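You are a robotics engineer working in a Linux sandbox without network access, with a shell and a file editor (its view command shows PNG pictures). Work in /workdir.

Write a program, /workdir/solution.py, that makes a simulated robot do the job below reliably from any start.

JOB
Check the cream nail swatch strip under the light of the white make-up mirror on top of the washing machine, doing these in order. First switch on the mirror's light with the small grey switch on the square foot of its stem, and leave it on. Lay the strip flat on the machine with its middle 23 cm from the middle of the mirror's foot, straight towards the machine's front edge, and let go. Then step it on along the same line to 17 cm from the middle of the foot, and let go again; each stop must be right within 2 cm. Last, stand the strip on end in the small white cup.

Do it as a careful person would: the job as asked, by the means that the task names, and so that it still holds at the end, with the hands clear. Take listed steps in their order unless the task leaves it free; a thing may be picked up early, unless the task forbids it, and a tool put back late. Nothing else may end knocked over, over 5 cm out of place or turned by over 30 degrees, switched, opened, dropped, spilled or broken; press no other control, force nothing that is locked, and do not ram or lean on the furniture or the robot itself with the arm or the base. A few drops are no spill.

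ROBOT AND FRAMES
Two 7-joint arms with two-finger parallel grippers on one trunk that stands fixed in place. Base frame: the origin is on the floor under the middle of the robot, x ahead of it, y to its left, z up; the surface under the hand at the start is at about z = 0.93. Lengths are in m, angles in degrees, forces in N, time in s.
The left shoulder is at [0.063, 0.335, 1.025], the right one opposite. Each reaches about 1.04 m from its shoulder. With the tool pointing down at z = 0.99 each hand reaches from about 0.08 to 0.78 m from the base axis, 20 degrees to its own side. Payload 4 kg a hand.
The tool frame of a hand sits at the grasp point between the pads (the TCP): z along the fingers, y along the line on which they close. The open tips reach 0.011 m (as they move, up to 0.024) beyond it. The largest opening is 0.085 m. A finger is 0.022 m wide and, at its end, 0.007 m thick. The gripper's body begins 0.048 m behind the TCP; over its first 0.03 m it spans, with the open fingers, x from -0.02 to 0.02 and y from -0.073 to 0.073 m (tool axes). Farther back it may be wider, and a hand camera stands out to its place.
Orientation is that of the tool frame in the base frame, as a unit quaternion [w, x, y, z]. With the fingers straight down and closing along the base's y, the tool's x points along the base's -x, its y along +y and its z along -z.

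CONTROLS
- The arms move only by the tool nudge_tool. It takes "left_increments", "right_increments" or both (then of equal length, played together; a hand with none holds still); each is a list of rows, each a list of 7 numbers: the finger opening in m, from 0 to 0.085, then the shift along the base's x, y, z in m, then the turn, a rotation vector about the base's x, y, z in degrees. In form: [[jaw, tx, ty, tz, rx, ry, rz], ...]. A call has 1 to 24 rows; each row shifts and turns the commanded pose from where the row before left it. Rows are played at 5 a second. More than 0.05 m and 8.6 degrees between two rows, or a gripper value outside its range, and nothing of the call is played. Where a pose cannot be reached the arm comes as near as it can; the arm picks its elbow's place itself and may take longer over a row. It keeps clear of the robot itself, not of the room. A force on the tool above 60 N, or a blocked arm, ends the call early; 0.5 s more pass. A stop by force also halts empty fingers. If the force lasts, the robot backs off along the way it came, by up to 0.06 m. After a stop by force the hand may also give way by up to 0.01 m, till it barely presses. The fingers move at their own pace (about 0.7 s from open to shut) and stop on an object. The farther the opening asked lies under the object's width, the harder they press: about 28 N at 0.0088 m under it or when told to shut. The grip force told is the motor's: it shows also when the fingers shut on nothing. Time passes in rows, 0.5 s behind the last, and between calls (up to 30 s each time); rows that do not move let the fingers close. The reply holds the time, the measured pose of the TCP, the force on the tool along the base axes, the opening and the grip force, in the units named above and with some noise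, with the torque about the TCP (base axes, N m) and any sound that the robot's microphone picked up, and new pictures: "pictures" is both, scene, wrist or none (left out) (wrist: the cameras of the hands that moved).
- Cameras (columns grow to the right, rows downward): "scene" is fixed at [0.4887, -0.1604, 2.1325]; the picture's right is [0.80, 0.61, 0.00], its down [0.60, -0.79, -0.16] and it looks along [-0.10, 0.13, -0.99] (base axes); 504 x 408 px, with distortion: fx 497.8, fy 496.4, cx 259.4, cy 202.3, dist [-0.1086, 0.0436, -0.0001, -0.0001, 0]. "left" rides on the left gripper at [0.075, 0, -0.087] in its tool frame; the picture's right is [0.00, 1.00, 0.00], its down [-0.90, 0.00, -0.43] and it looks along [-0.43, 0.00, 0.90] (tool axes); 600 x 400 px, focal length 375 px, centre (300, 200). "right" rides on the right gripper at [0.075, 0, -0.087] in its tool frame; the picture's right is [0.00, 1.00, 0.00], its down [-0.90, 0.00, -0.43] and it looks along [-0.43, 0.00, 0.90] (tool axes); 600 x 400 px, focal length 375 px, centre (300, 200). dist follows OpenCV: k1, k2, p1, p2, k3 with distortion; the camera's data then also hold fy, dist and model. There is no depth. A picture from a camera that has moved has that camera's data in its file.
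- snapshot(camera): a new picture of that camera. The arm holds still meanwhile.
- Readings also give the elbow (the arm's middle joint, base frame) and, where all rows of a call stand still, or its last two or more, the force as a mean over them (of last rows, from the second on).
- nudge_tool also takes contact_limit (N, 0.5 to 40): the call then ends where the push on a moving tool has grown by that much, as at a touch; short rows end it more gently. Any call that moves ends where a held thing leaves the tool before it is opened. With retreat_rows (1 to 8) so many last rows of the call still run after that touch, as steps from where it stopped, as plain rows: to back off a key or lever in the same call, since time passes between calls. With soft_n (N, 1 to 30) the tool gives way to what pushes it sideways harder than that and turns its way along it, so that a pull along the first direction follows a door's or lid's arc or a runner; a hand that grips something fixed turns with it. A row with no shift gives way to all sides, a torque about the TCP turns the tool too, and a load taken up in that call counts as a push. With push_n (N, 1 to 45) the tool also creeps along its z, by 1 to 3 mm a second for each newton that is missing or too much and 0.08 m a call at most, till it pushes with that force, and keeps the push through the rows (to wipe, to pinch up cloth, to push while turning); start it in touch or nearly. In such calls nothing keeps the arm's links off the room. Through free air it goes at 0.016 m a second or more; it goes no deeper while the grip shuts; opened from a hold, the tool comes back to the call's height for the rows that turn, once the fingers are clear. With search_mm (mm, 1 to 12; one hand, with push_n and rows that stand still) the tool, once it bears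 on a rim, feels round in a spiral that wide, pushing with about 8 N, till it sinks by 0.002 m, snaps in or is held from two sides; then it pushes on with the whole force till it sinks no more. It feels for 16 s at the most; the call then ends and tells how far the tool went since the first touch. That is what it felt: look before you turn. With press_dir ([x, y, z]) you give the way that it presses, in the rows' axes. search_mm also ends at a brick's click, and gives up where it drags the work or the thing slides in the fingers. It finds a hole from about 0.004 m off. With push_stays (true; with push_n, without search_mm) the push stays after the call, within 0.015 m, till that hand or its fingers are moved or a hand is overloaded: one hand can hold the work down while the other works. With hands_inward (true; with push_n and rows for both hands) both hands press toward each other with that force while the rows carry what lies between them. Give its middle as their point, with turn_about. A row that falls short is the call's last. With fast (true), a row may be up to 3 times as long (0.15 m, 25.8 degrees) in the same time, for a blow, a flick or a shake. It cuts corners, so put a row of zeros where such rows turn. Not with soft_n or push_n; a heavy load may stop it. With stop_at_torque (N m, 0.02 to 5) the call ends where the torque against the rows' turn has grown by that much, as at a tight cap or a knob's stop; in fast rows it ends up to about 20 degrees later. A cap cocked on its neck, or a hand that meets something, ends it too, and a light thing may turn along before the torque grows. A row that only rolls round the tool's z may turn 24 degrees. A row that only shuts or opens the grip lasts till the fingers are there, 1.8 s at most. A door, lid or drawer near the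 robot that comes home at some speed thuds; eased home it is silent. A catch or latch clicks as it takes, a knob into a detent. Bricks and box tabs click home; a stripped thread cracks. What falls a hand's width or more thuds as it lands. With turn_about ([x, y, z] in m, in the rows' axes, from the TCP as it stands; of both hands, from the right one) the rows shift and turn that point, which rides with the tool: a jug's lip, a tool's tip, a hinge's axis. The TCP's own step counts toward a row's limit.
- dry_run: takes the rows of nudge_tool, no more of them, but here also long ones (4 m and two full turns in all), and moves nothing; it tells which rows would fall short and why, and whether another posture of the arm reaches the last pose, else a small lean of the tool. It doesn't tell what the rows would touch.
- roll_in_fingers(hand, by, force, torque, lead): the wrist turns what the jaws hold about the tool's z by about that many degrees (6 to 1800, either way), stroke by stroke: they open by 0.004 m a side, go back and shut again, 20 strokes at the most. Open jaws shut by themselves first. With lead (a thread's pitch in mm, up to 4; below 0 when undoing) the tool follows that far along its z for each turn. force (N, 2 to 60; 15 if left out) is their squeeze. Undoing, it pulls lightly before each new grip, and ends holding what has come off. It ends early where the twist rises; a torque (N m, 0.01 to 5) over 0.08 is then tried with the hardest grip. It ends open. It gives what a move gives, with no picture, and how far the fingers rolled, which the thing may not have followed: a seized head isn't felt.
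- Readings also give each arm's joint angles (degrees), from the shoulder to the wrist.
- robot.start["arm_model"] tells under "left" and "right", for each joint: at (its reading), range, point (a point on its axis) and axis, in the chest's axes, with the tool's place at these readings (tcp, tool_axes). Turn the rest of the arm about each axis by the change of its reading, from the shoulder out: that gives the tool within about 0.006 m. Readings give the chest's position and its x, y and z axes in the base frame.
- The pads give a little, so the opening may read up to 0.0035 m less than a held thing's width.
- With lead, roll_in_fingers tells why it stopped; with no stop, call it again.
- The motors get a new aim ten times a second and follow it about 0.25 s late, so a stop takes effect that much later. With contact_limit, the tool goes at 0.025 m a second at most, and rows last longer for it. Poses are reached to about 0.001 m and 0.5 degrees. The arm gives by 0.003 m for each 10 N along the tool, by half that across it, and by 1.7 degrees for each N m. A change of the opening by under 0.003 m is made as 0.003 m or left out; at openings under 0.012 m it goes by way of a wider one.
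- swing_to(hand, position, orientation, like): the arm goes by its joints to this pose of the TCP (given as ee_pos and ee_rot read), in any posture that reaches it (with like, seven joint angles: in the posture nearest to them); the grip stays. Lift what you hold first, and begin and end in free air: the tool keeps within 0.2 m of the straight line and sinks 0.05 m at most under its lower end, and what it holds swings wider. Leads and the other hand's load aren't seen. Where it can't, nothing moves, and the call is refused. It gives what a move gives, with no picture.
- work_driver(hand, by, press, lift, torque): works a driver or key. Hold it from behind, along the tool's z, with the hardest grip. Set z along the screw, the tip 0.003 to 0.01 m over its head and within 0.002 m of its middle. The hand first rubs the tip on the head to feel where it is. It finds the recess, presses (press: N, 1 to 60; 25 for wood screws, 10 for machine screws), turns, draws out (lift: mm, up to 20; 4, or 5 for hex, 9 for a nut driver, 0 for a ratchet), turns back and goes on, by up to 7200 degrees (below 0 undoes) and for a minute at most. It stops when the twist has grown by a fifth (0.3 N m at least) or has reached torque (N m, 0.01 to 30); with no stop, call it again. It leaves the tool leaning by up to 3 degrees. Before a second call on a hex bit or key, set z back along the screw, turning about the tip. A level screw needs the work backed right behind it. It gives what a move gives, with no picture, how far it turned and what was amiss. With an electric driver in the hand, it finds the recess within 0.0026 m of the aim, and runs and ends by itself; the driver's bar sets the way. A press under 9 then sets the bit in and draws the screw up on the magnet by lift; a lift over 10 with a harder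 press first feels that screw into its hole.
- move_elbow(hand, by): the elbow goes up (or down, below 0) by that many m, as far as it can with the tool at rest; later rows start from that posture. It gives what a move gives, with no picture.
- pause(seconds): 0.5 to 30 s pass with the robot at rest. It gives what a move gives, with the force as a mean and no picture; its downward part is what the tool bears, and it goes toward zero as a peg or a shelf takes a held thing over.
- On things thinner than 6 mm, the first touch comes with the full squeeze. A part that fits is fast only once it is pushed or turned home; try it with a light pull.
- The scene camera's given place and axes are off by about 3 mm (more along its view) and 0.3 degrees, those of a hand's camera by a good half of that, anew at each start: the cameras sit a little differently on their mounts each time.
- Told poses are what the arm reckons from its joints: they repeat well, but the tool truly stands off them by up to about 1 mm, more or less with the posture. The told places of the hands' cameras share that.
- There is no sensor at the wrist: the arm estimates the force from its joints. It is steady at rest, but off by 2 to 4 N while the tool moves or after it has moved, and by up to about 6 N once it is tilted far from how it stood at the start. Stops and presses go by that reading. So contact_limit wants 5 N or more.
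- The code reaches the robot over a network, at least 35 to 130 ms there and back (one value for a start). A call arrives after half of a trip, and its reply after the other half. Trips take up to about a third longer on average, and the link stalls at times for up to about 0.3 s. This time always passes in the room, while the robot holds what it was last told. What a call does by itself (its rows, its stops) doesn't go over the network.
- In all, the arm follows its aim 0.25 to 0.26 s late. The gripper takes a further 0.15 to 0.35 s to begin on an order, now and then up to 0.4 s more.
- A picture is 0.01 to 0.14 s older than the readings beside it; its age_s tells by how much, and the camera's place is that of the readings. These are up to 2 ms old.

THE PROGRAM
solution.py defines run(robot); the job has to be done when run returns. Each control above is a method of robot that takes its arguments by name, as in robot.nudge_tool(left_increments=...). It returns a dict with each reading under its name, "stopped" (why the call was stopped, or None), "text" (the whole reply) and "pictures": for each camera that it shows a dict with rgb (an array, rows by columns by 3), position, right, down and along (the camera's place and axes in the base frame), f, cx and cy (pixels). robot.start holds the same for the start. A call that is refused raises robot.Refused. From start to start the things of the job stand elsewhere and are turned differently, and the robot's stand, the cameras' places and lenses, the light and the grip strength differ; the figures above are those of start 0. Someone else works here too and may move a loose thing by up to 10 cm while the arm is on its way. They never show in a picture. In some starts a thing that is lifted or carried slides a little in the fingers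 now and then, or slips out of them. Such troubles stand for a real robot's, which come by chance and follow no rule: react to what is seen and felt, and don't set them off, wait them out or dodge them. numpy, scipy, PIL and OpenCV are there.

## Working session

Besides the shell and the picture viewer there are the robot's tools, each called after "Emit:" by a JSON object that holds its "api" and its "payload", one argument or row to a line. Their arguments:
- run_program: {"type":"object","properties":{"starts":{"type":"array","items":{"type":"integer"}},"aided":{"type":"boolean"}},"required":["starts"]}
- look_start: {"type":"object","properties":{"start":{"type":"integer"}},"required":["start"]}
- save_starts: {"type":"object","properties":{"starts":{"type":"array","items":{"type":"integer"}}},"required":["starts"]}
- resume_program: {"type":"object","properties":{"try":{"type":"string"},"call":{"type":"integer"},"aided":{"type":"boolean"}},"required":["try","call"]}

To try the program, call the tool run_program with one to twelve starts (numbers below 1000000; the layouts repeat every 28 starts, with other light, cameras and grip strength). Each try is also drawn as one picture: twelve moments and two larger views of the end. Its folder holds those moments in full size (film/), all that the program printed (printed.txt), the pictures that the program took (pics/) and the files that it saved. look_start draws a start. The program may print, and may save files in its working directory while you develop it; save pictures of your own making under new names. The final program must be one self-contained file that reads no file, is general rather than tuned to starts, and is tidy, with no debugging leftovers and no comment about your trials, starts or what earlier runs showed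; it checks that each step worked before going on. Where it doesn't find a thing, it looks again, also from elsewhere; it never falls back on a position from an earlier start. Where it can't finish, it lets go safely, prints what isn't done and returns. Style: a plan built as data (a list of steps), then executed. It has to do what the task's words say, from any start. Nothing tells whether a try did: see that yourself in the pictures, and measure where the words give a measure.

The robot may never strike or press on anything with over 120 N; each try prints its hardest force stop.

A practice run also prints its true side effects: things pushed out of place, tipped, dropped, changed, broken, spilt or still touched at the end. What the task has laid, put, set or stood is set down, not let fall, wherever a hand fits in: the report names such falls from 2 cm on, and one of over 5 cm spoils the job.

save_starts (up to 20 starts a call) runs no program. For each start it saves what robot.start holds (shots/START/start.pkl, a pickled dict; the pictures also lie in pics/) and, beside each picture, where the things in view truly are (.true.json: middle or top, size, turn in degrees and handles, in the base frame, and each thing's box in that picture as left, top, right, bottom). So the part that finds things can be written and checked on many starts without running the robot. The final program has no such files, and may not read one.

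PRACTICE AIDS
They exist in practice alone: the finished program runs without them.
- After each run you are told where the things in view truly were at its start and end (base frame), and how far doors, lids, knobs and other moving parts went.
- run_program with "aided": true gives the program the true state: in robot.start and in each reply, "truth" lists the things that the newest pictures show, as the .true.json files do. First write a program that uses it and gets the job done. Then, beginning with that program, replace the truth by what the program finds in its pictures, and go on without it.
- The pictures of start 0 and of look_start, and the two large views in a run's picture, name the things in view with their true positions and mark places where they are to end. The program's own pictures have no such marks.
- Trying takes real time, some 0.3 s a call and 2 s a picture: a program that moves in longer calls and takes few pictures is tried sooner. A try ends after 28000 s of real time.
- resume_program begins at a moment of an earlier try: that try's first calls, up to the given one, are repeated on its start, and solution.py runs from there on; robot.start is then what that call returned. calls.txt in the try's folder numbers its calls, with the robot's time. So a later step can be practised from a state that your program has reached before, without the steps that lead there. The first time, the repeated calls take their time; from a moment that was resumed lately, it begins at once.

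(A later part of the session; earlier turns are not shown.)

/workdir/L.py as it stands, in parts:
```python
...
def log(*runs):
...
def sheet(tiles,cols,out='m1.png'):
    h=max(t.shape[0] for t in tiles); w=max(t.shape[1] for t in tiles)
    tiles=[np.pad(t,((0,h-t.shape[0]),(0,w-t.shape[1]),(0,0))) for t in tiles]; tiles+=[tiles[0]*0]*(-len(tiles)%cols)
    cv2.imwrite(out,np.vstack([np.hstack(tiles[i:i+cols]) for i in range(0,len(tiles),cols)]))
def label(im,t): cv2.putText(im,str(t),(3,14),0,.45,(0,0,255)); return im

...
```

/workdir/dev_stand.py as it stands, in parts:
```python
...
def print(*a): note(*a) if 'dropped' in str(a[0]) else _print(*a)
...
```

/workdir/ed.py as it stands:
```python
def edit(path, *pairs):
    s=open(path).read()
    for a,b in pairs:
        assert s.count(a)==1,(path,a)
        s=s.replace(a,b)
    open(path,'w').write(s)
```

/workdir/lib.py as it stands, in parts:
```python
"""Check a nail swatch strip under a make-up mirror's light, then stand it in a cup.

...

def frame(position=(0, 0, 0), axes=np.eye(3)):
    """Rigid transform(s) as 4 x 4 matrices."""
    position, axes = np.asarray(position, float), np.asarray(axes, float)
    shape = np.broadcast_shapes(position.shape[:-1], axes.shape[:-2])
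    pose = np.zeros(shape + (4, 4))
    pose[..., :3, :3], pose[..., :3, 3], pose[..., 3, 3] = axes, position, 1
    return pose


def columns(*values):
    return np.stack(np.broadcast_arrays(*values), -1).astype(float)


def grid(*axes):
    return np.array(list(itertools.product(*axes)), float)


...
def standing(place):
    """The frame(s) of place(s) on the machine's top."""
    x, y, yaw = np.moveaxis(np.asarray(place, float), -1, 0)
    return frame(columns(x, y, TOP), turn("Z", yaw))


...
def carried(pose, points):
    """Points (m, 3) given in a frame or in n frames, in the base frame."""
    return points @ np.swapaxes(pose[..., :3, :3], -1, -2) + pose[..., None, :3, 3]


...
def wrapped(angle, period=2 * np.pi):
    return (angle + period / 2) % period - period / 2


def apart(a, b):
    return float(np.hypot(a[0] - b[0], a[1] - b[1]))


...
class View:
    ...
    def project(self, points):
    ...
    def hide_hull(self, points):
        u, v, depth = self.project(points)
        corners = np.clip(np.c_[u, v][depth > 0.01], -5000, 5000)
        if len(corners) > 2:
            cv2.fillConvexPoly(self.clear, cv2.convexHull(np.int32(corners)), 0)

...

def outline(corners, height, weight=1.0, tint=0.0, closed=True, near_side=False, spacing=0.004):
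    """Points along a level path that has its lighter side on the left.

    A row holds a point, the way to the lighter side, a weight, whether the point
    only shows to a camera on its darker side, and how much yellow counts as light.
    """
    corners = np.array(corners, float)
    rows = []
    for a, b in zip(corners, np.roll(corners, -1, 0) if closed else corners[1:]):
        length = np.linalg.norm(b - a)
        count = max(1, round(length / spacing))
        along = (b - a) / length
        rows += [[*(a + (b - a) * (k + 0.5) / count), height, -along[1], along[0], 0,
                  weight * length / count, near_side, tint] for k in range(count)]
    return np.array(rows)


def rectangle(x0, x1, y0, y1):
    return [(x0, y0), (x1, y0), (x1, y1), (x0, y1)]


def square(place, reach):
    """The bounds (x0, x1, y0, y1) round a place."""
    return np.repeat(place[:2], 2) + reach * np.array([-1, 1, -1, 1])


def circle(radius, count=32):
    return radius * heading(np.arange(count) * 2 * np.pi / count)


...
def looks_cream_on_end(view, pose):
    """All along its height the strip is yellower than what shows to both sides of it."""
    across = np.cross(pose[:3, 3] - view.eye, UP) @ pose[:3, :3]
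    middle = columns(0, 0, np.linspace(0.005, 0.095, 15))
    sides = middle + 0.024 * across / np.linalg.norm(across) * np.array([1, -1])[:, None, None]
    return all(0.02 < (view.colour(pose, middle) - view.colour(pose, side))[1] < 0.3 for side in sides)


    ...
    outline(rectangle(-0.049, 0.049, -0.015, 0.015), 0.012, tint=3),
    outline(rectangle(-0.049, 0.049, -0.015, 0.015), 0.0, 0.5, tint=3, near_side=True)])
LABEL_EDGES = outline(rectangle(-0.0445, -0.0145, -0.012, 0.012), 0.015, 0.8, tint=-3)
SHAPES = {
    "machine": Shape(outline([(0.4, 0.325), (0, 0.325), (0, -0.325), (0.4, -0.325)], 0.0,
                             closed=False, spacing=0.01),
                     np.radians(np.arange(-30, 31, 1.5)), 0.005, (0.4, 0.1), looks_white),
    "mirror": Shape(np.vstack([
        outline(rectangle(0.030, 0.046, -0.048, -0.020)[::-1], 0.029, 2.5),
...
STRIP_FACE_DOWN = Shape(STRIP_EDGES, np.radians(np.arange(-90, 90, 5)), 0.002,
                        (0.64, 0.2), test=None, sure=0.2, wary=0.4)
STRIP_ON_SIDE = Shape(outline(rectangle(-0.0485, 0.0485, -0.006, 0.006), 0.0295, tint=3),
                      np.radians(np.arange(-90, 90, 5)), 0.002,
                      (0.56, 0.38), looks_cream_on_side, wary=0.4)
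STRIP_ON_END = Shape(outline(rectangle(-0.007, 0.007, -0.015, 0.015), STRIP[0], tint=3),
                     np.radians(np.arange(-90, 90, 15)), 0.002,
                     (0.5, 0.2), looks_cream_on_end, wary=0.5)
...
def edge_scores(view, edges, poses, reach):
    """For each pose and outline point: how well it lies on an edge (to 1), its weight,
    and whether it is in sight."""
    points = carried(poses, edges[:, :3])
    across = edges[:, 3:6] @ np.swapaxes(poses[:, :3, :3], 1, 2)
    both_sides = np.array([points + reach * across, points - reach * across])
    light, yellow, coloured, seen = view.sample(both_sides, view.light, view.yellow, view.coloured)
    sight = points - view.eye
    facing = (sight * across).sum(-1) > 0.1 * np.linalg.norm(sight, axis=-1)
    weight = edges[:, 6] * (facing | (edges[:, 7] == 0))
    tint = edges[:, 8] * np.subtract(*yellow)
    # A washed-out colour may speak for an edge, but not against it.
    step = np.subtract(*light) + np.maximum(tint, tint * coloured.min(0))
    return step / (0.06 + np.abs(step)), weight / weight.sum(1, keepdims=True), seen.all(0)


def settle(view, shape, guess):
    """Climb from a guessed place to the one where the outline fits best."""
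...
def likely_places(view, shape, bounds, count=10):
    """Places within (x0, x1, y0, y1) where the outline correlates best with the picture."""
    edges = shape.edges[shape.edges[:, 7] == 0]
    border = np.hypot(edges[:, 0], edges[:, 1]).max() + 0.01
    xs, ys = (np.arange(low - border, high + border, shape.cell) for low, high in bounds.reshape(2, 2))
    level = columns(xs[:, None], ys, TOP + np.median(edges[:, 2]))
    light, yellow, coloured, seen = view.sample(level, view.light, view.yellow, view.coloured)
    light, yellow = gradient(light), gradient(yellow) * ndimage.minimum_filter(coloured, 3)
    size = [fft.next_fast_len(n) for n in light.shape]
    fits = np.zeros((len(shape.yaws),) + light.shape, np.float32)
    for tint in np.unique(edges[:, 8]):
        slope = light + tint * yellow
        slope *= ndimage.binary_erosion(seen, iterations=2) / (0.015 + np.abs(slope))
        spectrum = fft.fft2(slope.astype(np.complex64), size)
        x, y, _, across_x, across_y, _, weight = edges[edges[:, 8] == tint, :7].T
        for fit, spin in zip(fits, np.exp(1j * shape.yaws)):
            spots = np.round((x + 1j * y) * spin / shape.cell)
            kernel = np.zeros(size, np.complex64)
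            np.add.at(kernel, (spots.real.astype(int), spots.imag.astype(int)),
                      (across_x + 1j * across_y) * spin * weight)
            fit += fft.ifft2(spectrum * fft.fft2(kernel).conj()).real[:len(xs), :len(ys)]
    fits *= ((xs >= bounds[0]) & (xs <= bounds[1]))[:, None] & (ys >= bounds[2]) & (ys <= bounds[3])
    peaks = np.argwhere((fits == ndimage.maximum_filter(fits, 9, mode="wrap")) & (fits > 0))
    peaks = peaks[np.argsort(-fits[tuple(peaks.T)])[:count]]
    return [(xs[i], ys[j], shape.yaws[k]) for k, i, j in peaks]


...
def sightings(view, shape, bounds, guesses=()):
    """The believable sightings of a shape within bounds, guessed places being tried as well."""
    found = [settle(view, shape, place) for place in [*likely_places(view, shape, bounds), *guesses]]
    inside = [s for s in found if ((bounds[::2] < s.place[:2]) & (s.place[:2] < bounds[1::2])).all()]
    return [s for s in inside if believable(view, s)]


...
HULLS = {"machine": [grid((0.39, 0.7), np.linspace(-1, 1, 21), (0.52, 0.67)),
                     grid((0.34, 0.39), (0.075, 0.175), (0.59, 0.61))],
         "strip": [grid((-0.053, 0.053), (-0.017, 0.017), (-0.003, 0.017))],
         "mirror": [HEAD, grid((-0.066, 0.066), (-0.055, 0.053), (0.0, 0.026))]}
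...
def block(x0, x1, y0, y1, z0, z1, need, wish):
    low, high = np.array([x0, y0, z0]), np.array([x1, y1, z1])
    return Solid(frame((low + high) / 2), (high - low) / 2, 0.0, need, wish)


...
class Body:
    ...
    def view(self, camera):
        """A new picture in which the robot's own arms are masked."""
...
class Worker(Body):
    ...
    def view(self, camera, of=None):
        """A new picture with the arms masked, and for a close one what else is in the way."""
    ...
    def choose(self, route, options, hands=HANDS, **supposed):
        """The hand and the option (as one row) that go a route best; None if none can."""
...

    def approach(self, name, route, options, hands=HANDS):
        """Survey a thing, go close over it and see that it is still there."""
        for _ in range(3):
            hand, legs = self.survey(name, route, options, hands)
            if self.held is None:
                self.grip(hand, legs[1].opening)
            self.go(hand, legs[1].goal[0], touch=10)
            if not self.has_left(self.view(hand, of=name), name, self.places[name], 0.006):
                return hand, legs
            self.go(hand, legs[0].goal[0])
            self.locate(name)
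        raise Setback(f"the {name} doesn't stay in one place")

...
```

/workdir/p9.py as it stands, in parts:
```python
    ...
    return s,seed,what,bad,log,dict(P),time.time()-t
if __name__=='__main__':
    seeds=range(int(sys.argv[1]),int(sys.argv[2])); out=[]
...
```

View /workdir/m1.png

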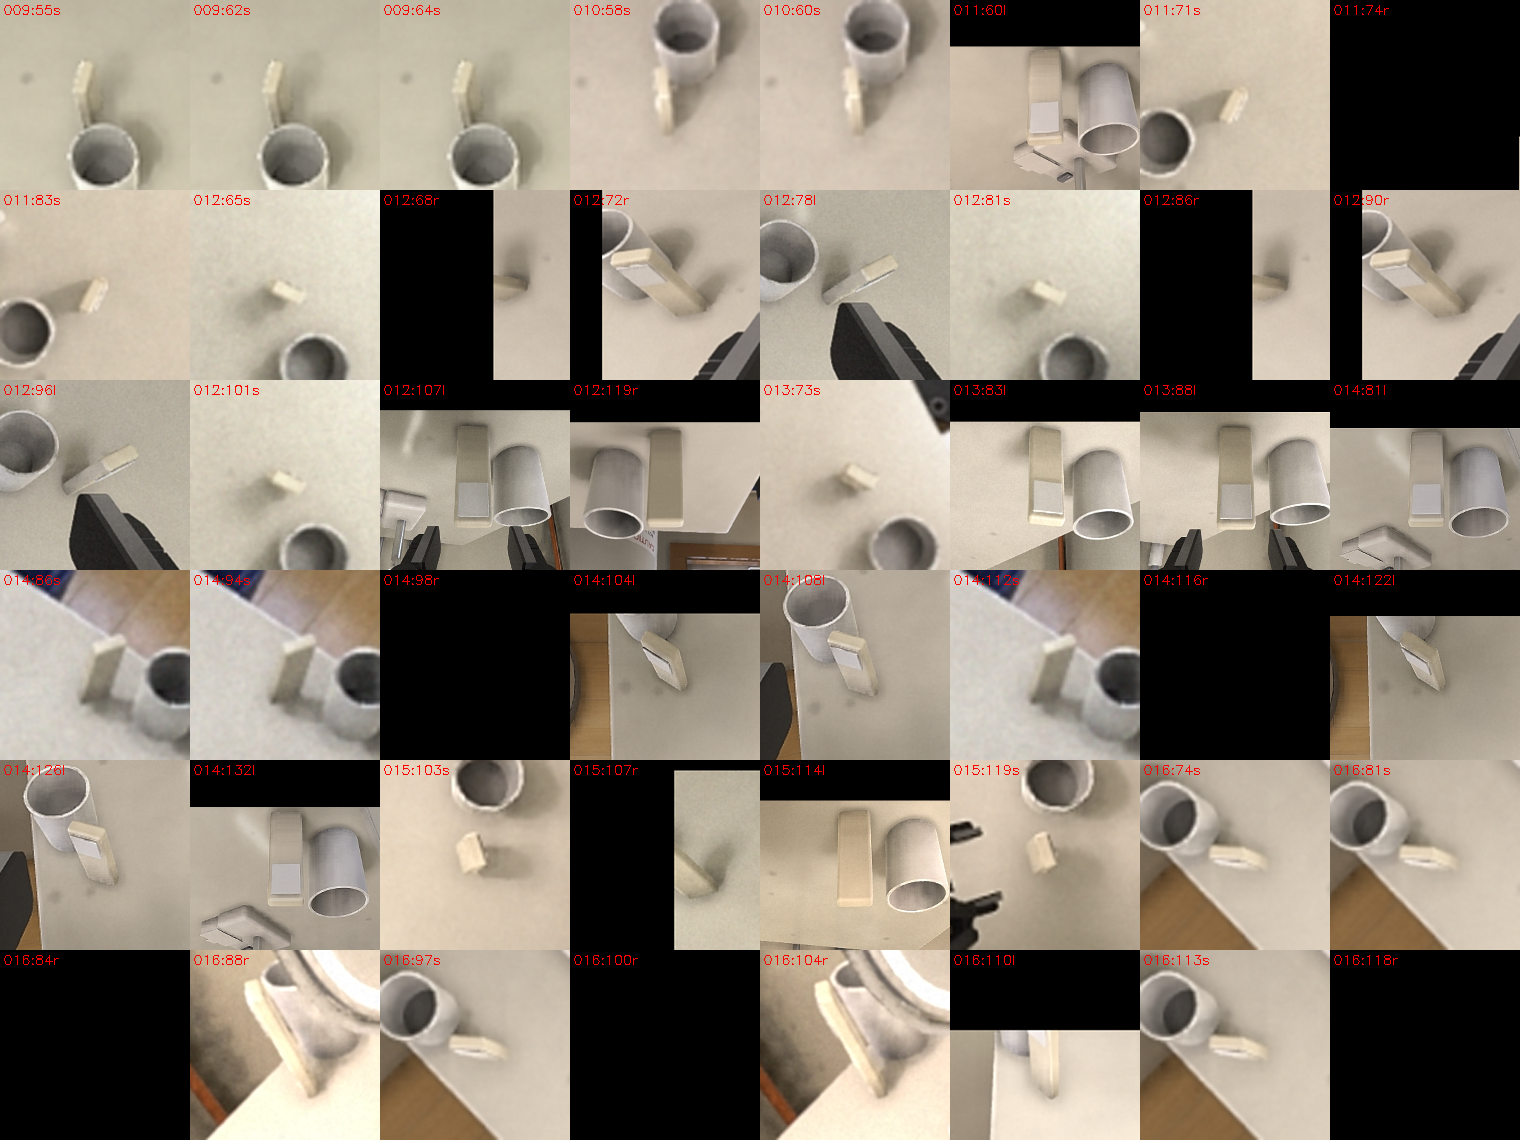

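```bash
cd /workdir && export OMP_NUM_THREADS=1 && cat > ed_a.py <<'E'
from ed import edit
edit('src/2_see.py',
('''def outline(corners, height, weight=1.0, tint=0.0, closed=True, near_side=False, spacing=0.004):
    """Points along a level path that has its lighter side on the left.

    A row holds a point, the way to the lighter side, a weight, whether the point
    only shows to a camera on its darker side, and how much yellow counts as light.
    """''','''# When an edge shows: always, to a camera on its darker side, or to one that looks past it.
ALWAYS, NEAR_SIDE, GRAZED = range(3)


def outline(corners, height, weight=1.0, tint=0.0, closed=True, shows=ALWAYS, spacing=0.004):
    """Points along a level path that has its lighter side on the left.

    A row holds a point, the way to the lighter side, a weight, when the point
    shows, and how much yellow counts as light.
    """'''),
('''weight * length / count, near_side, tint] for k in range(count)]
    return np.array(rows)
''','''weight * length / count, shows, tint] for k in range(count)]
    return np.array(rows)


def uprights(half_x, half_y, height, weight, tint, count=20):
    """Outline rows along the upright edges of a block."""
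    x, y, z = grid((-1, 1), (-1, 1), height * (np.arange(count) + 0.5) / count).T
    return columns(x * half_x, y * half_y, z, -0.7 * x, -0.71 * y, 0,
                   weight * height / count, GRAZED, tint)
'''),
('tint=3, near_side=True)','tint=3, shows=NEAR_SIDE)'),
('''    facing = (sight * across).sum(-1) > 0.1 * np.linalg.norm(sight, axis=-1)
    weight = edges[:, 6] * (facing | (edges[:, 7] == 0))
''','''    facing = (sight * across).sum(-1)
    near_side = facing > 0.1 * np.linalg.norm(sight, axis=-1)
    grazed = np.abs(facing) < 0.7 * np.linalg.norm(sight[..., :2], axis=-1)
    weight = edges[:, 6] * np.choose(edges[:, 7].astype(int), (True, near_side, grazed))
'''),
('shape.edges[shape.edges[:, 7] == 0]','shape.edges[shape.edges[:, 7] == ALWAYS]'))
E
python ed_a.py && cat src/*.py > lib.py && cat > s2.py <<'E'
import L,cv2,numpy as np,pickle,multiprocessing as mp,sys
from lib import *
E=[e for e in L.log(33) if 'nail swatch' in e['T'] and abs(e['T']['nail swatch']['centre'][2]-.98)<.002 and e['held'] is None]
seen=set(); F=[]
for e in E:
    k=(e['start'],e['camera'],tuple(np.round(e['picture']['position'],2)))
    if k not in seen: seen.add(k); F.append(e)
def mk(tint,w,wb,tt=3):
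    R=rectangle(-0.007,0.007,-0.015,0.015)
    return STRIP_ON_END._replace(edges=np.vstack([outline(R,.1,tint=tt),outline(R,0,wb,tint=tint,shows=NEAR_SIDE),uprights(.0065,.0145,.1,w,tint)]),least=(-1,-1),sure=-1,wary=0)
def prep(e):
    v=L.view(e)
    for n in('machine','mirror'):
        for pts in HULLS[n]: v.hide_hull(carried(standing(e['places'][n]),pts))
    return v
key=lambda s:2*s.fit+s.weakest+s.seen
def job(e):
    v=prep(e); s=e['T']['nail swatch']; t=np.r_[s['centre'][:2],np.radians(s['yaw']+90)]
    b=np.repeat(e['places']['machine'][:2],2)+(0,.6,-.38,.315); close='inspect' in e['stack'] or ('approach' in e['stack'] and e['camera']!='scene' and 'locate' not in e['stack']); gs=()
    if close: g=t+np.r_[np.random.default_rng(e['n']).normal(0,.003,2),.1]; b=np.clip(square(g,.13),b[[0,0,2,2]],b[[1,1,3,3]]); gs=[g]
    out=f"{e['id'][5:]+e['camera'][0]:9s}{'C' if close else ' '}"
    f=lambda r:f"{r.fit:.2f} {r.weakest:5.2f} {r.seen:.1f}" if r else ' '*14
    for sh in SH:
        tr=settle(v,sh,t); ss=[r for r in sightings(v,sh,b,gs) if all(apart(r.place,e['truth'][o])>.03 for o in('cup','pot') if o in e['truth'])]
        ok=max((r for r in ss if apart(r.place,t)<.01),key=key,default=None); no=max((r for r in ss if apart(r.place,t)>=.01),key=key,default=None)
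        out+=f" | T {tr.fit:.2f} {tr.seen:.1f} ok {f(ok)} "+(f"{1000*apart(ok.place,t):2.0f}mm {np.degrees(wrapped(ok.place[2]-t[2],np.pi)):3.0f}" if ok else ' '*8)+f" no {f(no)} {1000*apart(no.place,t) if no else 0:3.0f}"
    ly=max((r for sh in(SHAPES['strip'],STRIP_FACE_DOWN,STRIP_ON_SIDE) for r in sightings(v,sh,b)),key=key,default=None)
    return out+' | lying '+f(ly)
SH=[mk(8,.5,.5),mk(15,.5,1)]
if __name__=='__main__':
  with mp.Pool(2) as P:
    for r in P.imap(job,F): print(r)
E
time python s2.py
```

```text
009:55s    | T 0.72 1.0 ok 0.72  0.67 1.0  6mm  11 no 0.47  0.40 1.0 150 | T 0.78 1.0 ok 0.78  0.71 1.0  6mm   7 no 0.46  0.37 1.0 150 | lying               
009:58l  C | T 0.59 0.9 ok 0.60  0.56 0.9  3mm -11 no 0.53  0.42 0.8  40 | T 0.65 0.9 ok 0.65  0.50 0.9  3mm -13 no 0.56  0.41 0.8  40 | lying               
010:57s    | T 0.74 1.0 ok 0.74  0.70 1.0  4mm   5 no 0.49  0.41 1.0 280 | T 0.78 1.0 ok 0.78  0.73 1.0  5mm   7 no 0.66  0.47 1.0  23 | lying               
011:57s    | T 0.75 1.0 ok 0.75  0.69 1.0  5mm -10 no 0.72  0.50 1.0 370 | T 0.79 1.0 ok 0.79  0.69 1.0  4mm  -9 no 0.69  0.62 1.0 290 | lying               
011:60l  C | T 0.46 0.5 ok 0.38  0.13 0.5  5mm  19 no 0.44  0.30 0.6  59 | T 0.55 0.6 ok 0.55  0.20 0.6  3mm  -5 no 0.41  0.32 0.6  73 | lying               
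011:67l  C | T 0.00 0.0 ok                         no                  0 | T 0.00 0.0 ok                         no                  0 | lying               
011:74r    | T 0.00 0.0 ok                         no 0.35  0.16 1.0 302 | T 0.00 0.0 ok                         no 0.38  0.22 1.0 300 | lying               
011:79l  C | T 0.69 1.0 ok                         no 0.69  0.41 1.0  17 | T 0.63 1.0 ok 0.64  0.32 1.0  5mm  -9 no 0.69  0.40 1.0  17 | lying               
011:86r  C | T 0.54 1.0 ok                         no 0.63  0.43 1.0 130 | T 0.51 1.0 ok                         no 0.67  0.55 1.0 133 | lying               
012:65s    | T 0.74 1.0 ok 0.74  0.58 1.0  3mm  10 no 0.75  0.65 1.0 236 | T 0.78 1.0 ok 0.78  0.58 1.0  4mm  10 no 0.75  0.64 1.0 235 | lying               
012:68r    | T 0.30 0.2 ok                         no 0.34  0.12 1.0 485 | T 0.43 0.3 ok                         no 0.34  0.12 1.0 485 | lying               
012:70r    | T 0.12 0.1 ok                         no 0.38  0.06 1.0 308 | T 0.22 0.2 ok                         no 0.40  0.07 1.0 309 | lying               
012:72r    | T 0.74 1.0 ok 0.74  0.68 1.0  1mm  -2 no 0.65  0.14 0.9 381 | T 0.73 1.0 ok 0.73  0.55 1.0  2mm  -1 no 0.44  0.40 0.8  52 | lying 0.48  0.28 1.0
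012:76l    | T 0.47 1.0 ok 0.47  0.15 1.0  4mm   0 no 0.55  0.21 1.0 185 | T 0.56 1.0 ok 0.43  0.08 1.0  4mm   0 no 0.54  0.17 1.0 185 | lying               
012:78l    | T 0.45 0.9 ok 0.45  0.24 0.9  4mm   8 no 0.36  0.05 1.0 146 | T 0.35 0.8 ok 0.32 -0.01 1.0  6mm  -7 no 0.36  0.12 1.0  61 | lying               
012:80l    | T 0.40 1.0 ok 0.40  0.21 1.0  2mm  15 no 0.44  0.33 1.0 430 | T 0.44 1.0 ok 0.44  0.24 1.0  2mm  15 no 0.40  0.24 1.0 437 | lying               
012:104l C | T 0.65 0.9 ok 0.65  0.58 0.9  8mm   0 no 0.37  0.26 0.9  68 | T 0.67 0.8 ok 0.67  0.55 0.8  8mm   1 no 0.42  0.20 1.0 129 | lying               
012:107l C | T 0.39 1.0 ok 0.40  0.06 1.0  3mm -12 no 0.57  0.38 1.0  12 | T 0.54 1.0 ok 0.52  0.07 1.0  3mm -13 no 0.61  0.40 1.0  12 | lying               
012:119r C | T 0.66 1.0 ok 0.66  0.37 1.0  2mm  -4 no 0.53  0.10 1.0  97 | T 0.73 1.0 ok 0.73  0.54 1.0  2mm  -4 no 0.56  0.10 1.0  97 | lying               
012:122r C | T 0.70 1.0 ok 0.67  0.26 1.0  1mm  11 no 0.48  0.08 1.0 121 | T 0.78 1.0 ok 0.78  0.61 1.0  2mm   1 no 0.48  0.08 1.0 121 | lying               
013:73s    | T 0.66 1.0 ok 0.66  0.52 1.0  2mm  10 no 0.71  0.54 1.0 194 | T 0.72 1.0 ok 0.72  0.54 1.0  2mm   9 no 0.71  0.64 1.0 194 | lying               
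013:76r  C | T 0.00 0.0 ok                         no                  0 | T 0.00 0.0 ok                         no                  0 | lying               
013:83l  C | T 0.55 1.0 ok 0.56  0.48 0.9  7mm   9 no 0.43 -0.05 1.0 137 | T 0.51 1.0 ok 0.56  0.43 0.9  6mm  10 no 0.47 -0.03 1.0 138 | lying               
013:85l  C | T 0.55 1.0 ok 0.55  0.26 1.0  5mm   2 no 0.45  0.15 0.6  76 | T 0.55 1.0 ok 0.54  0.29 1.0  1mm -25 no 0.48  0.15 0.6  76 | lying               
013:88l  C | T 0.57 1.0 ok 0.57  0.24 1.0  6mm   7 no 0.31  0.17 1.0 131 | T 0.64 1.0 ok 0.62  0.49 1.0  8mm   4 no 0.30  0.11 1.0 119 | lying               
014:78s    | T 0.73 1.0 ok 0.73  0.70 1.0  3mm   3 no 0.80  0.70 1.0 600 | T 0.81 1.0 ok 0.81  0.75 1.0  3mm   1 no 0.82  0.77 1.0 600 | lying               
014:81l  C | T 0.43 0.9 ok 0.42  0.09 0.9  2mm   0 no 0.36  0.15 0.9  12 | T 0.44 0.9 ok 0.44  0.14 0.9  1mm   4 no 0.39  0.20 0.8  12 | lying               
014:89r  C | T 0.00 0.0 ok                         no                  0 | T 0.00 0.0 ok                         no                  0 | lying               
014:96r    | T 0.00 0.0 ok                         no 0.64  0.18 1.0 494 | T 0.00 0.0 ok                         no 0.68  0.19 1.0 494 | lying               
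014:98r    | T 0.00 0.0 ok                         no 0.44  0.03 1.0 560 | T 0.00 0.0 ok                         no 0.42  0.04 1.0 561 | lying               
014:100r   | T 0.15 0.1 ok                         no 0.59  0.39 1.0 122 | T 0.30 0.2 ok                         no 0.58  0.30 1.0 117 | lying               
014:104l   | T 0.41 1.0 ok 0.39  0.02 1.0  5mm -24 no 0.38  0.24 1.0  58 | T 0.40 1.0 ok 0.39  0.10 1.0  1mm  18 no 0.47  0.23 1.0  20 | lying               
014:106l   | T 0.56 1.0 ok 0.56  0.40 1.0  1mm  -4 no 0.67  0.03 0.8 171 | T 0.53 1.0 ok 0.53  0.26 1.0  1mm   1 no 0.64  0.07 0.9 170 | lying               
014:108l   | T 0.60 1.0 ok 0.60  0.39 1.0  0mm  -6 no 0.33  0.12 1.0 361 | T 0.53 1.0 ok 0.53  0.31 1.0  1mm   6 no 0.31  0.15 1.0 361 | lying               
015:102s   | T 0.75 1.0 ok 0.75  0.62 1.0  9mm -12 no 0.50  0.31 1.0 234 | T 0.78 1.0 ok 0.78  0.63 1.0  9mm -13 no 0.51  0.31 1.0 234 | lying               
015:105r   | T 0.00 0.0 ok                         no 0.67  0.42 1.0 432 | T 0.00 0.0 ok                         no 0.67  0.41 1.0 432 | lying               
015:107r   | T 0.38 0.3 ok                         no 0.49  0.16 1.0 513 | T 0.51 0.3 ok                         no 0.52  0.08 1.0 514 | lying               
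015:109r   | T 0.69 1.0 ok 0.69  0.26 1.0  3mm  -7 no 0.43  0.23 1.0 123 | T 0.73 1.0 ok 0.73  0.41 1.0  3mm  -8 no 0.44  0.25 1.0 123 | lying 0.63  0.08 1.0
015:114l C | T 0.53 1.0 ok 0.53  0.12 1.0  4mm   2 no 0.39  0.24 0.6 144 | T 0.58 1.0 ok 0.57  0.35 1.0  2mm   1 no 0.37  0.17 1.0 127 | lying               
015:117l C | T 0.51 1.0 ok 0.47  0.21 1.0  4mm   6 no 0.55  0.42 0.6  79 | T 0.55 1.0 ok 0.55  0.20 1.0  4mm   6 no 0.48  0.43 0.6  76 | lying               
015:122l C | T 0.51 1.0 ok 0.50  0.08 1.0  4mm  -2 no 0.47  0.25 0.6  75 | T 0.59 1.0 ok 0.53  0.08 1.0  6mm   6 no 0.38  0.08 1.0 109 | lying               
016:74s    | T 0.70 1.0 ok 0.70  0.60 1.0  8mm -10 no 0.62  0.42 1.0  16 | T 0.75 1.0 ok 0.75  0.68 1.0  8mm  -8 no 0.66  0.49 1.0  18 | lying               
016:77l  C | T 0.54 0.5 ok                         no 0.41  0.19 0.9  33 | T 0.67 0.5 ok 0.69  0.73 0.5  5mm  -5 no 0.38  0.32 0.8  38 | lying               
016:84r    | T 0.00 0.0 ok                         no 0.63  0.34 1.0 605 | T 0.00 0.0 ok                         no 0.68  0.39 1.0 603 | lying               
016:86r    | T 0.00 0.0 ok                         no 0.49  0.17 1.0 669 | T 0.00 0.0 ok                         no 0.48  0.19 1.0 668 | lying               
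016:88r    | T 0.74 1.0 ok 0.74  0.67 1.0  3mm   6 no 0.67  0.59 1.0  30 | T 0.79 1.0 ok 0.77  0.71 1.0  9mm  -1 no 0.72  0.67 1.0  21 | lying 0.46  0.25 1.0
016:93l  C | T 0.56 1.0 ok 0.56  0.40 1.0  6mm -11 no 0.32  0.14 1.0 101 | T 0.56 1.0 ok 0.56  0.42 1.0  7mm  -5 no 0.35  0.20 1.0  86 | lying               
016:108l   | T 0.00 0.0 ok                         no 0.39  0.26 1.0 255 | T 0.00 0.0 ok                         no 0.46  0.14 1.0 365 | lying               
016:110l   | T 0.54 0.4 ok                         no 0.66  0.13 1.0 376 | T 0.67 0.5 ok                         no 0.65  0.13 1.0 376 | lying               
016:112l   | T 0.66 1.0 ok 0.66  0.40 1.0  5mm  -5 no 0.56  0.46 1.0  23 | T 0.65 1.0 ok 0.65  0.40 1.0  4mm   5 no 0.58  0.49 1.0  23 | lying 0.47  0.06 1.0
real	0m43.416s
user	1m20.290s
sys	0m1.715s
```

```bash
cd /workdir && export OMP_NUM_THREADS=1 && cat > s3.py <<'E'
from s2 import *
ids='009:58l 011:60l 011:79l 011:86r 012:104l 012:107l 013:83l 014:81l 015:114l 015:117l 016:93l 012:122r'.split()
tiles=[]
for e in F:
    if e['id'][5:]+e['camera'][0] not in ids: continue
    v=prep(e); s=e['T']['nail swatch']; t=np.r_[s['centre'][:2],np.radians(s['yaw']+90)]
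    C=carried(standing(t),grid((-.007,.007),(-.015,.015),(0,.1))); u,w,_=v.project(C); cu,cw=u.mean(),w.mean(); r=int(max(np.ptp(u),np.ptp(w))*.62)
    y=v.yellow-np.median(v.yellow[int(cw)-3:int(cw)+3,int(cu)-3:int(cu)+3]); y=cv2.cvtColor(np.uint8(np.clip(170+y*800,0,255)),cv2.COLOR_GRAY2BGR)
    for im in (L.bgr(v,True),y):
        k=370/(2*r); M=np.array([[k,0,130-k*cu],[0,k,185-k*cw]]); im=cv2.warpAffine(im,M,(250,370),flags=cv2.INTER_CUBIC)
        for a,b in zip(u,w): cv2.circle(im,(int(k*(a-cu)+130),int(k*(b-cw)+185)),2,(0,255,0),-1)
        tiles.append(L.label(im,e['id'][5:]))
L.sheet(tiles,8)
E
python s3.py
```

```text
(no output)
```

View /workdir/m1.png

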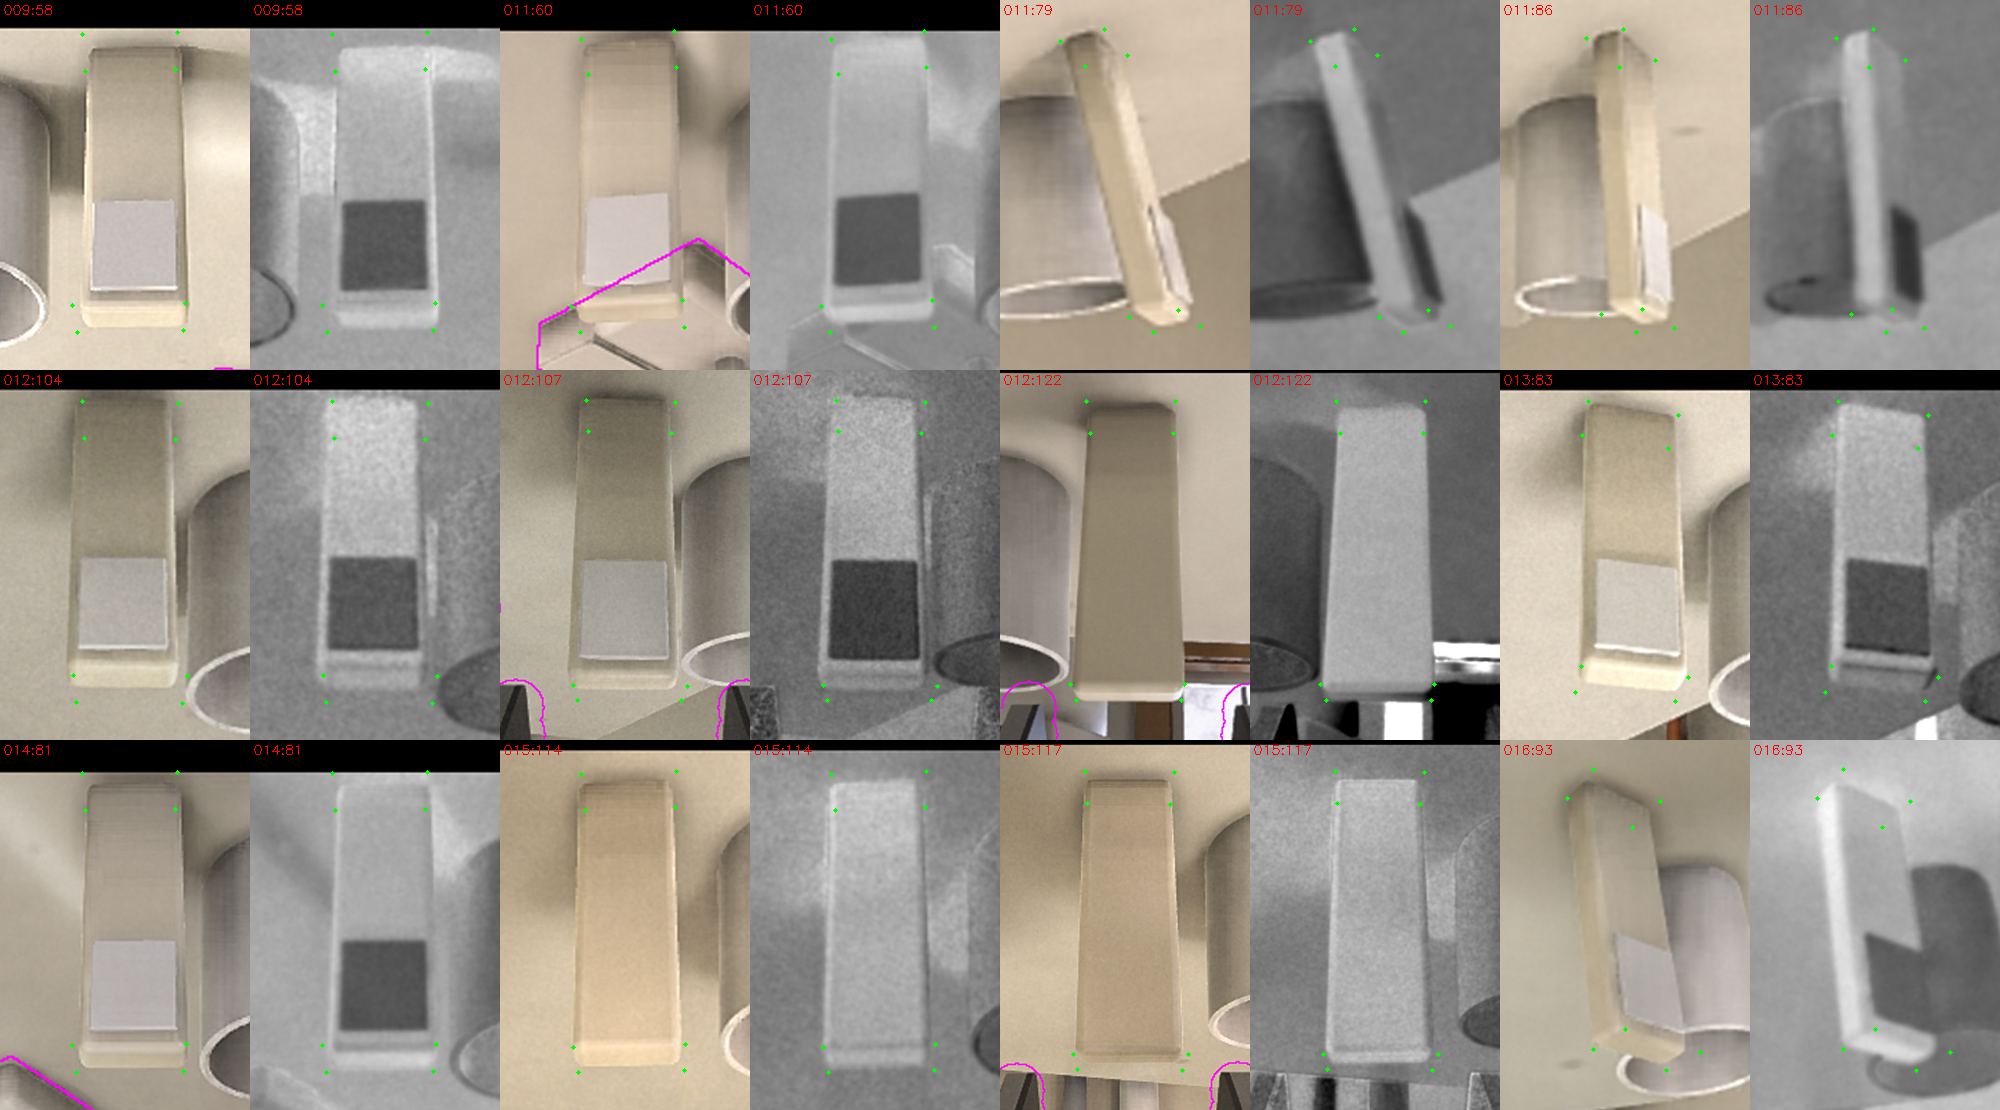

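```bash
cd /workdir && export OMP_NUM_THREADS=1 && cat > s4.py <<'E'
from s2 import *
V=[]
for e in F:
    v=prep(e); s=e['T']['nail swatch']; t=np.r_[s['centre'][:2],np.radians(s['yaw']+90)]
    if settle(v,SH[1],t).seen>.5 and e['camera']!='scene': V.append((v,t))
def mk2(hx=.006,hy=.0145,top=.0985,base=.0015,tint=15,tt=3,w=.5,wb=1,ux=.0055,uy=.0145):
    R=rectangle(-hx,hx,-hy,hy)
    return STRIP_ON_END._replace(edges=np.vstack([outline(R,top,tint=tt),outline(R,base,wb,tint=tint,shows=NEAR_SIDE),uprights(ux,uy,.1,w,tint)]),least=(-1,-1),sure=-1,wary=0)
def ev(kw):
    sh=mk2(**kw); rng=np.random.default_rng(0); R=[]
    for v,t in V:
        r=max((settle(v,sh,t+rng.normal(0,(.004,.004,.15))) for _ in range(5)),key=key)
        R.append((r.fit,r.weakest,1000*apart(r.place,t),abs(np.degrees(wrapped(r.place[2]-t[2],np.pi)))))
    R=np.array(R); return f"{str(kw):60s} fit {R[:,0].mean():.2f} p10 {np.percentile(R[:,0],10):.2f} weak {R[:,1].mean():.2f} p10 {np.percentile(R[:,1],10):.2f} err {R[:,2].mean():.1f} max {R[:,2].max():.1f} yaw {R[:,3].mean():.1f} max {R[:,3].max():.0f}"
if __name__=='__main__':
  print(len(V))
  K=[{},dict(hx=.005),dict(hx=.007),dict(hy=.0135),dict(top=.1),dict(top=.097),dict(base=0),dict(base=.003),dict(tint=8),dict(tint=30),dict(tt=6),dict(tt=0),dict(w=.25),dict(w=1),dict(wb=.5),dict(wb=2),dict(ux=.0045),dict(ux=.0065),dict(uy=.0138),dict(uy=.015)]
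  with mp.Pool(2) as P:
    for r in P.imap(ev,K): print(r)
E
time python s4.py; cat > s5.py <<'E'
from s4 import *
sh=mk2(); tiles=[]
for e in F:
    v=prep(e); s=e['T']['nail swatch']; t=np.r_[s['centre'][:2],np.radians(s['yaw']+90)]
    b=np.repeat(e['places']['machine'][:2],2)+(0,.6,-.38,.315)
    for r in sightings(v,sh,b):
        if r.fit>.55 and r.weakest>.25 and apart(r.place,t)>.012 and all(apart(r.place,e['truth'][o])>.03 for o in('cup','pot') if o in e['truth']):
            C=carried(standing(r.place),grid((-.007,.007),(-.015,.015),(0,.1))); u,w,_=v.project(C); cu,cw=u.mean(),w.mean(); rr=int(max(np.ptp(u),np.ptp(w),30)*.9)
            k=200/(2*rr); im=cv2.warpAffine(L.bgr(v,True),np.array([[k,0,100-k*cu],[0,k,100-k*cw]]),(200,200),flags=cv2.INTER_CUBIC)
            for i,(a,c) in enumerate(zip(u,w)): cv2.circle(im,(int(k*(a-cu)+100),int(k*(c-cw)+100)),2,(0,255,0) if i%2 else (255,0,0),-1)
            tiles.append(L.label(im,f"{e['id'][5:]} {r.fit:.2f} {r.weakest:.2f} {int(looks_cream_on_end(v,standing(r.place)))}"))
print(len(tiles)); L.sheet(tiles[:48],8)
E
python s5.py
```

```text
26
{}                                                           fit 0.66 p10 0.48 weak 0.46 p10 0.21 err 3.4 max 7.4 yaw 6.3 max 37
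{'hx': 0.005}                                                fit 0.67 p10 0.53 weak 0.47 p10 0.24 err 3.6 max 14.1 yaw 4.7 max 20
{'hx': 0.007}                                                fit 0.63 p10 0.47 weak 0.41 p10 0.13 err 3.4 max 12.7 yaw 5.6 max 20
{'hy': 0.0135}                                               fit 0.65 p10 0.47 weak 0.44 p10 0.19 err 3.2 max 8.2 yaw 6.0 max 22
{'top': 0.1}                                                 fit 0.64 p10 0.52 weak 0.42 p10 0.21 err 3.7 max 8.9 yaw 8.1 max 37
{'top': 0.097}                                               fit 0.66 p10 0.52 weak 0.46 p10 0.24 err 3.5 max 9.2 yaw 6.5 max 20
{'base': 0}                                                  fit 0.65 p10 0.50 weak 0.45 p10 0.21 err 3.1 max 7.4 yaw 6.8 max 34
{'base': 0.003}                                              fit 0.66 p10 0.48 weak 0.48 p10 0.25 err 3.4 max 12.3 yaw 5.0 max 18
{'tint': 8}                                                  fit 0.62 p10 0.46 weak 0.46 p10 0.22 err 3.4 max 8.0 yaw 5.4 max 29
{'tint': 30}                                                 fit 0.68 p10 0.51 weak 0.47 p10 0.19 err 3.6 max 9.3 yaw 8.1 max 34
{'tt': 6}                                                    fit 0.68 p10 0.52 weak 0.48 p10 0.28 err 3.5 max 7.4 yaw 6.4 max 37
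{'tt': 0}                                                    fit 0.61 p10 0.41 weak 0.39 p10 0.10 err 3.9 max 12.7 yaw 8.2 max 37
{'w': 0.25}                                                  fit 0.63 p10 0.46 weak 0.47 p10 0.27 err 3.1 max 7.6 yaw 4.8 max 20
{'w': 1}                                                     fit 0.68 p10 0.51 weak 0.45 p10 0.15 err 3.6 max 12.7 yaw 7.3 max 37
{'wb': 0.5}                                                  fit 0.66 p10 0.51 weak 0.47 p10 0.28 err 3.5 max 14.0 yaw 7.3 max 37
{'wb': 2}                                                    fit 0.65 p10 0.44 weak 0.45 p10 0.17 err 3.3 max 7.4 yaw 6.0 max 23
{'ux': 0.0045}                                               fit 0.66 p10 0.48 weak 0.47 p10 0.24 err 3.2 max 7.6 yaw 4.0 max 18
{'ux': 0.0065}                                               fit 0.64 p10 0.47 weak 0.45 p10 0.19 err 3.4 max 8.2 yaw 6.3 max 41
{'uy': 0.0138}                                               fit 0.65 p10 0.48 weak 0.46 p10 0.22 err 3.2 max 7.4 yaw 5.8 max 20
{'uy': 0.015}                                                fit 0.64 p10 0.49 weak 0.45 p10 0.17 err 3.3 max 7.9 yaw 6.8 max 19
58
real	0m13.165s
user	0m23.358s
sys	0m0.191s
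```

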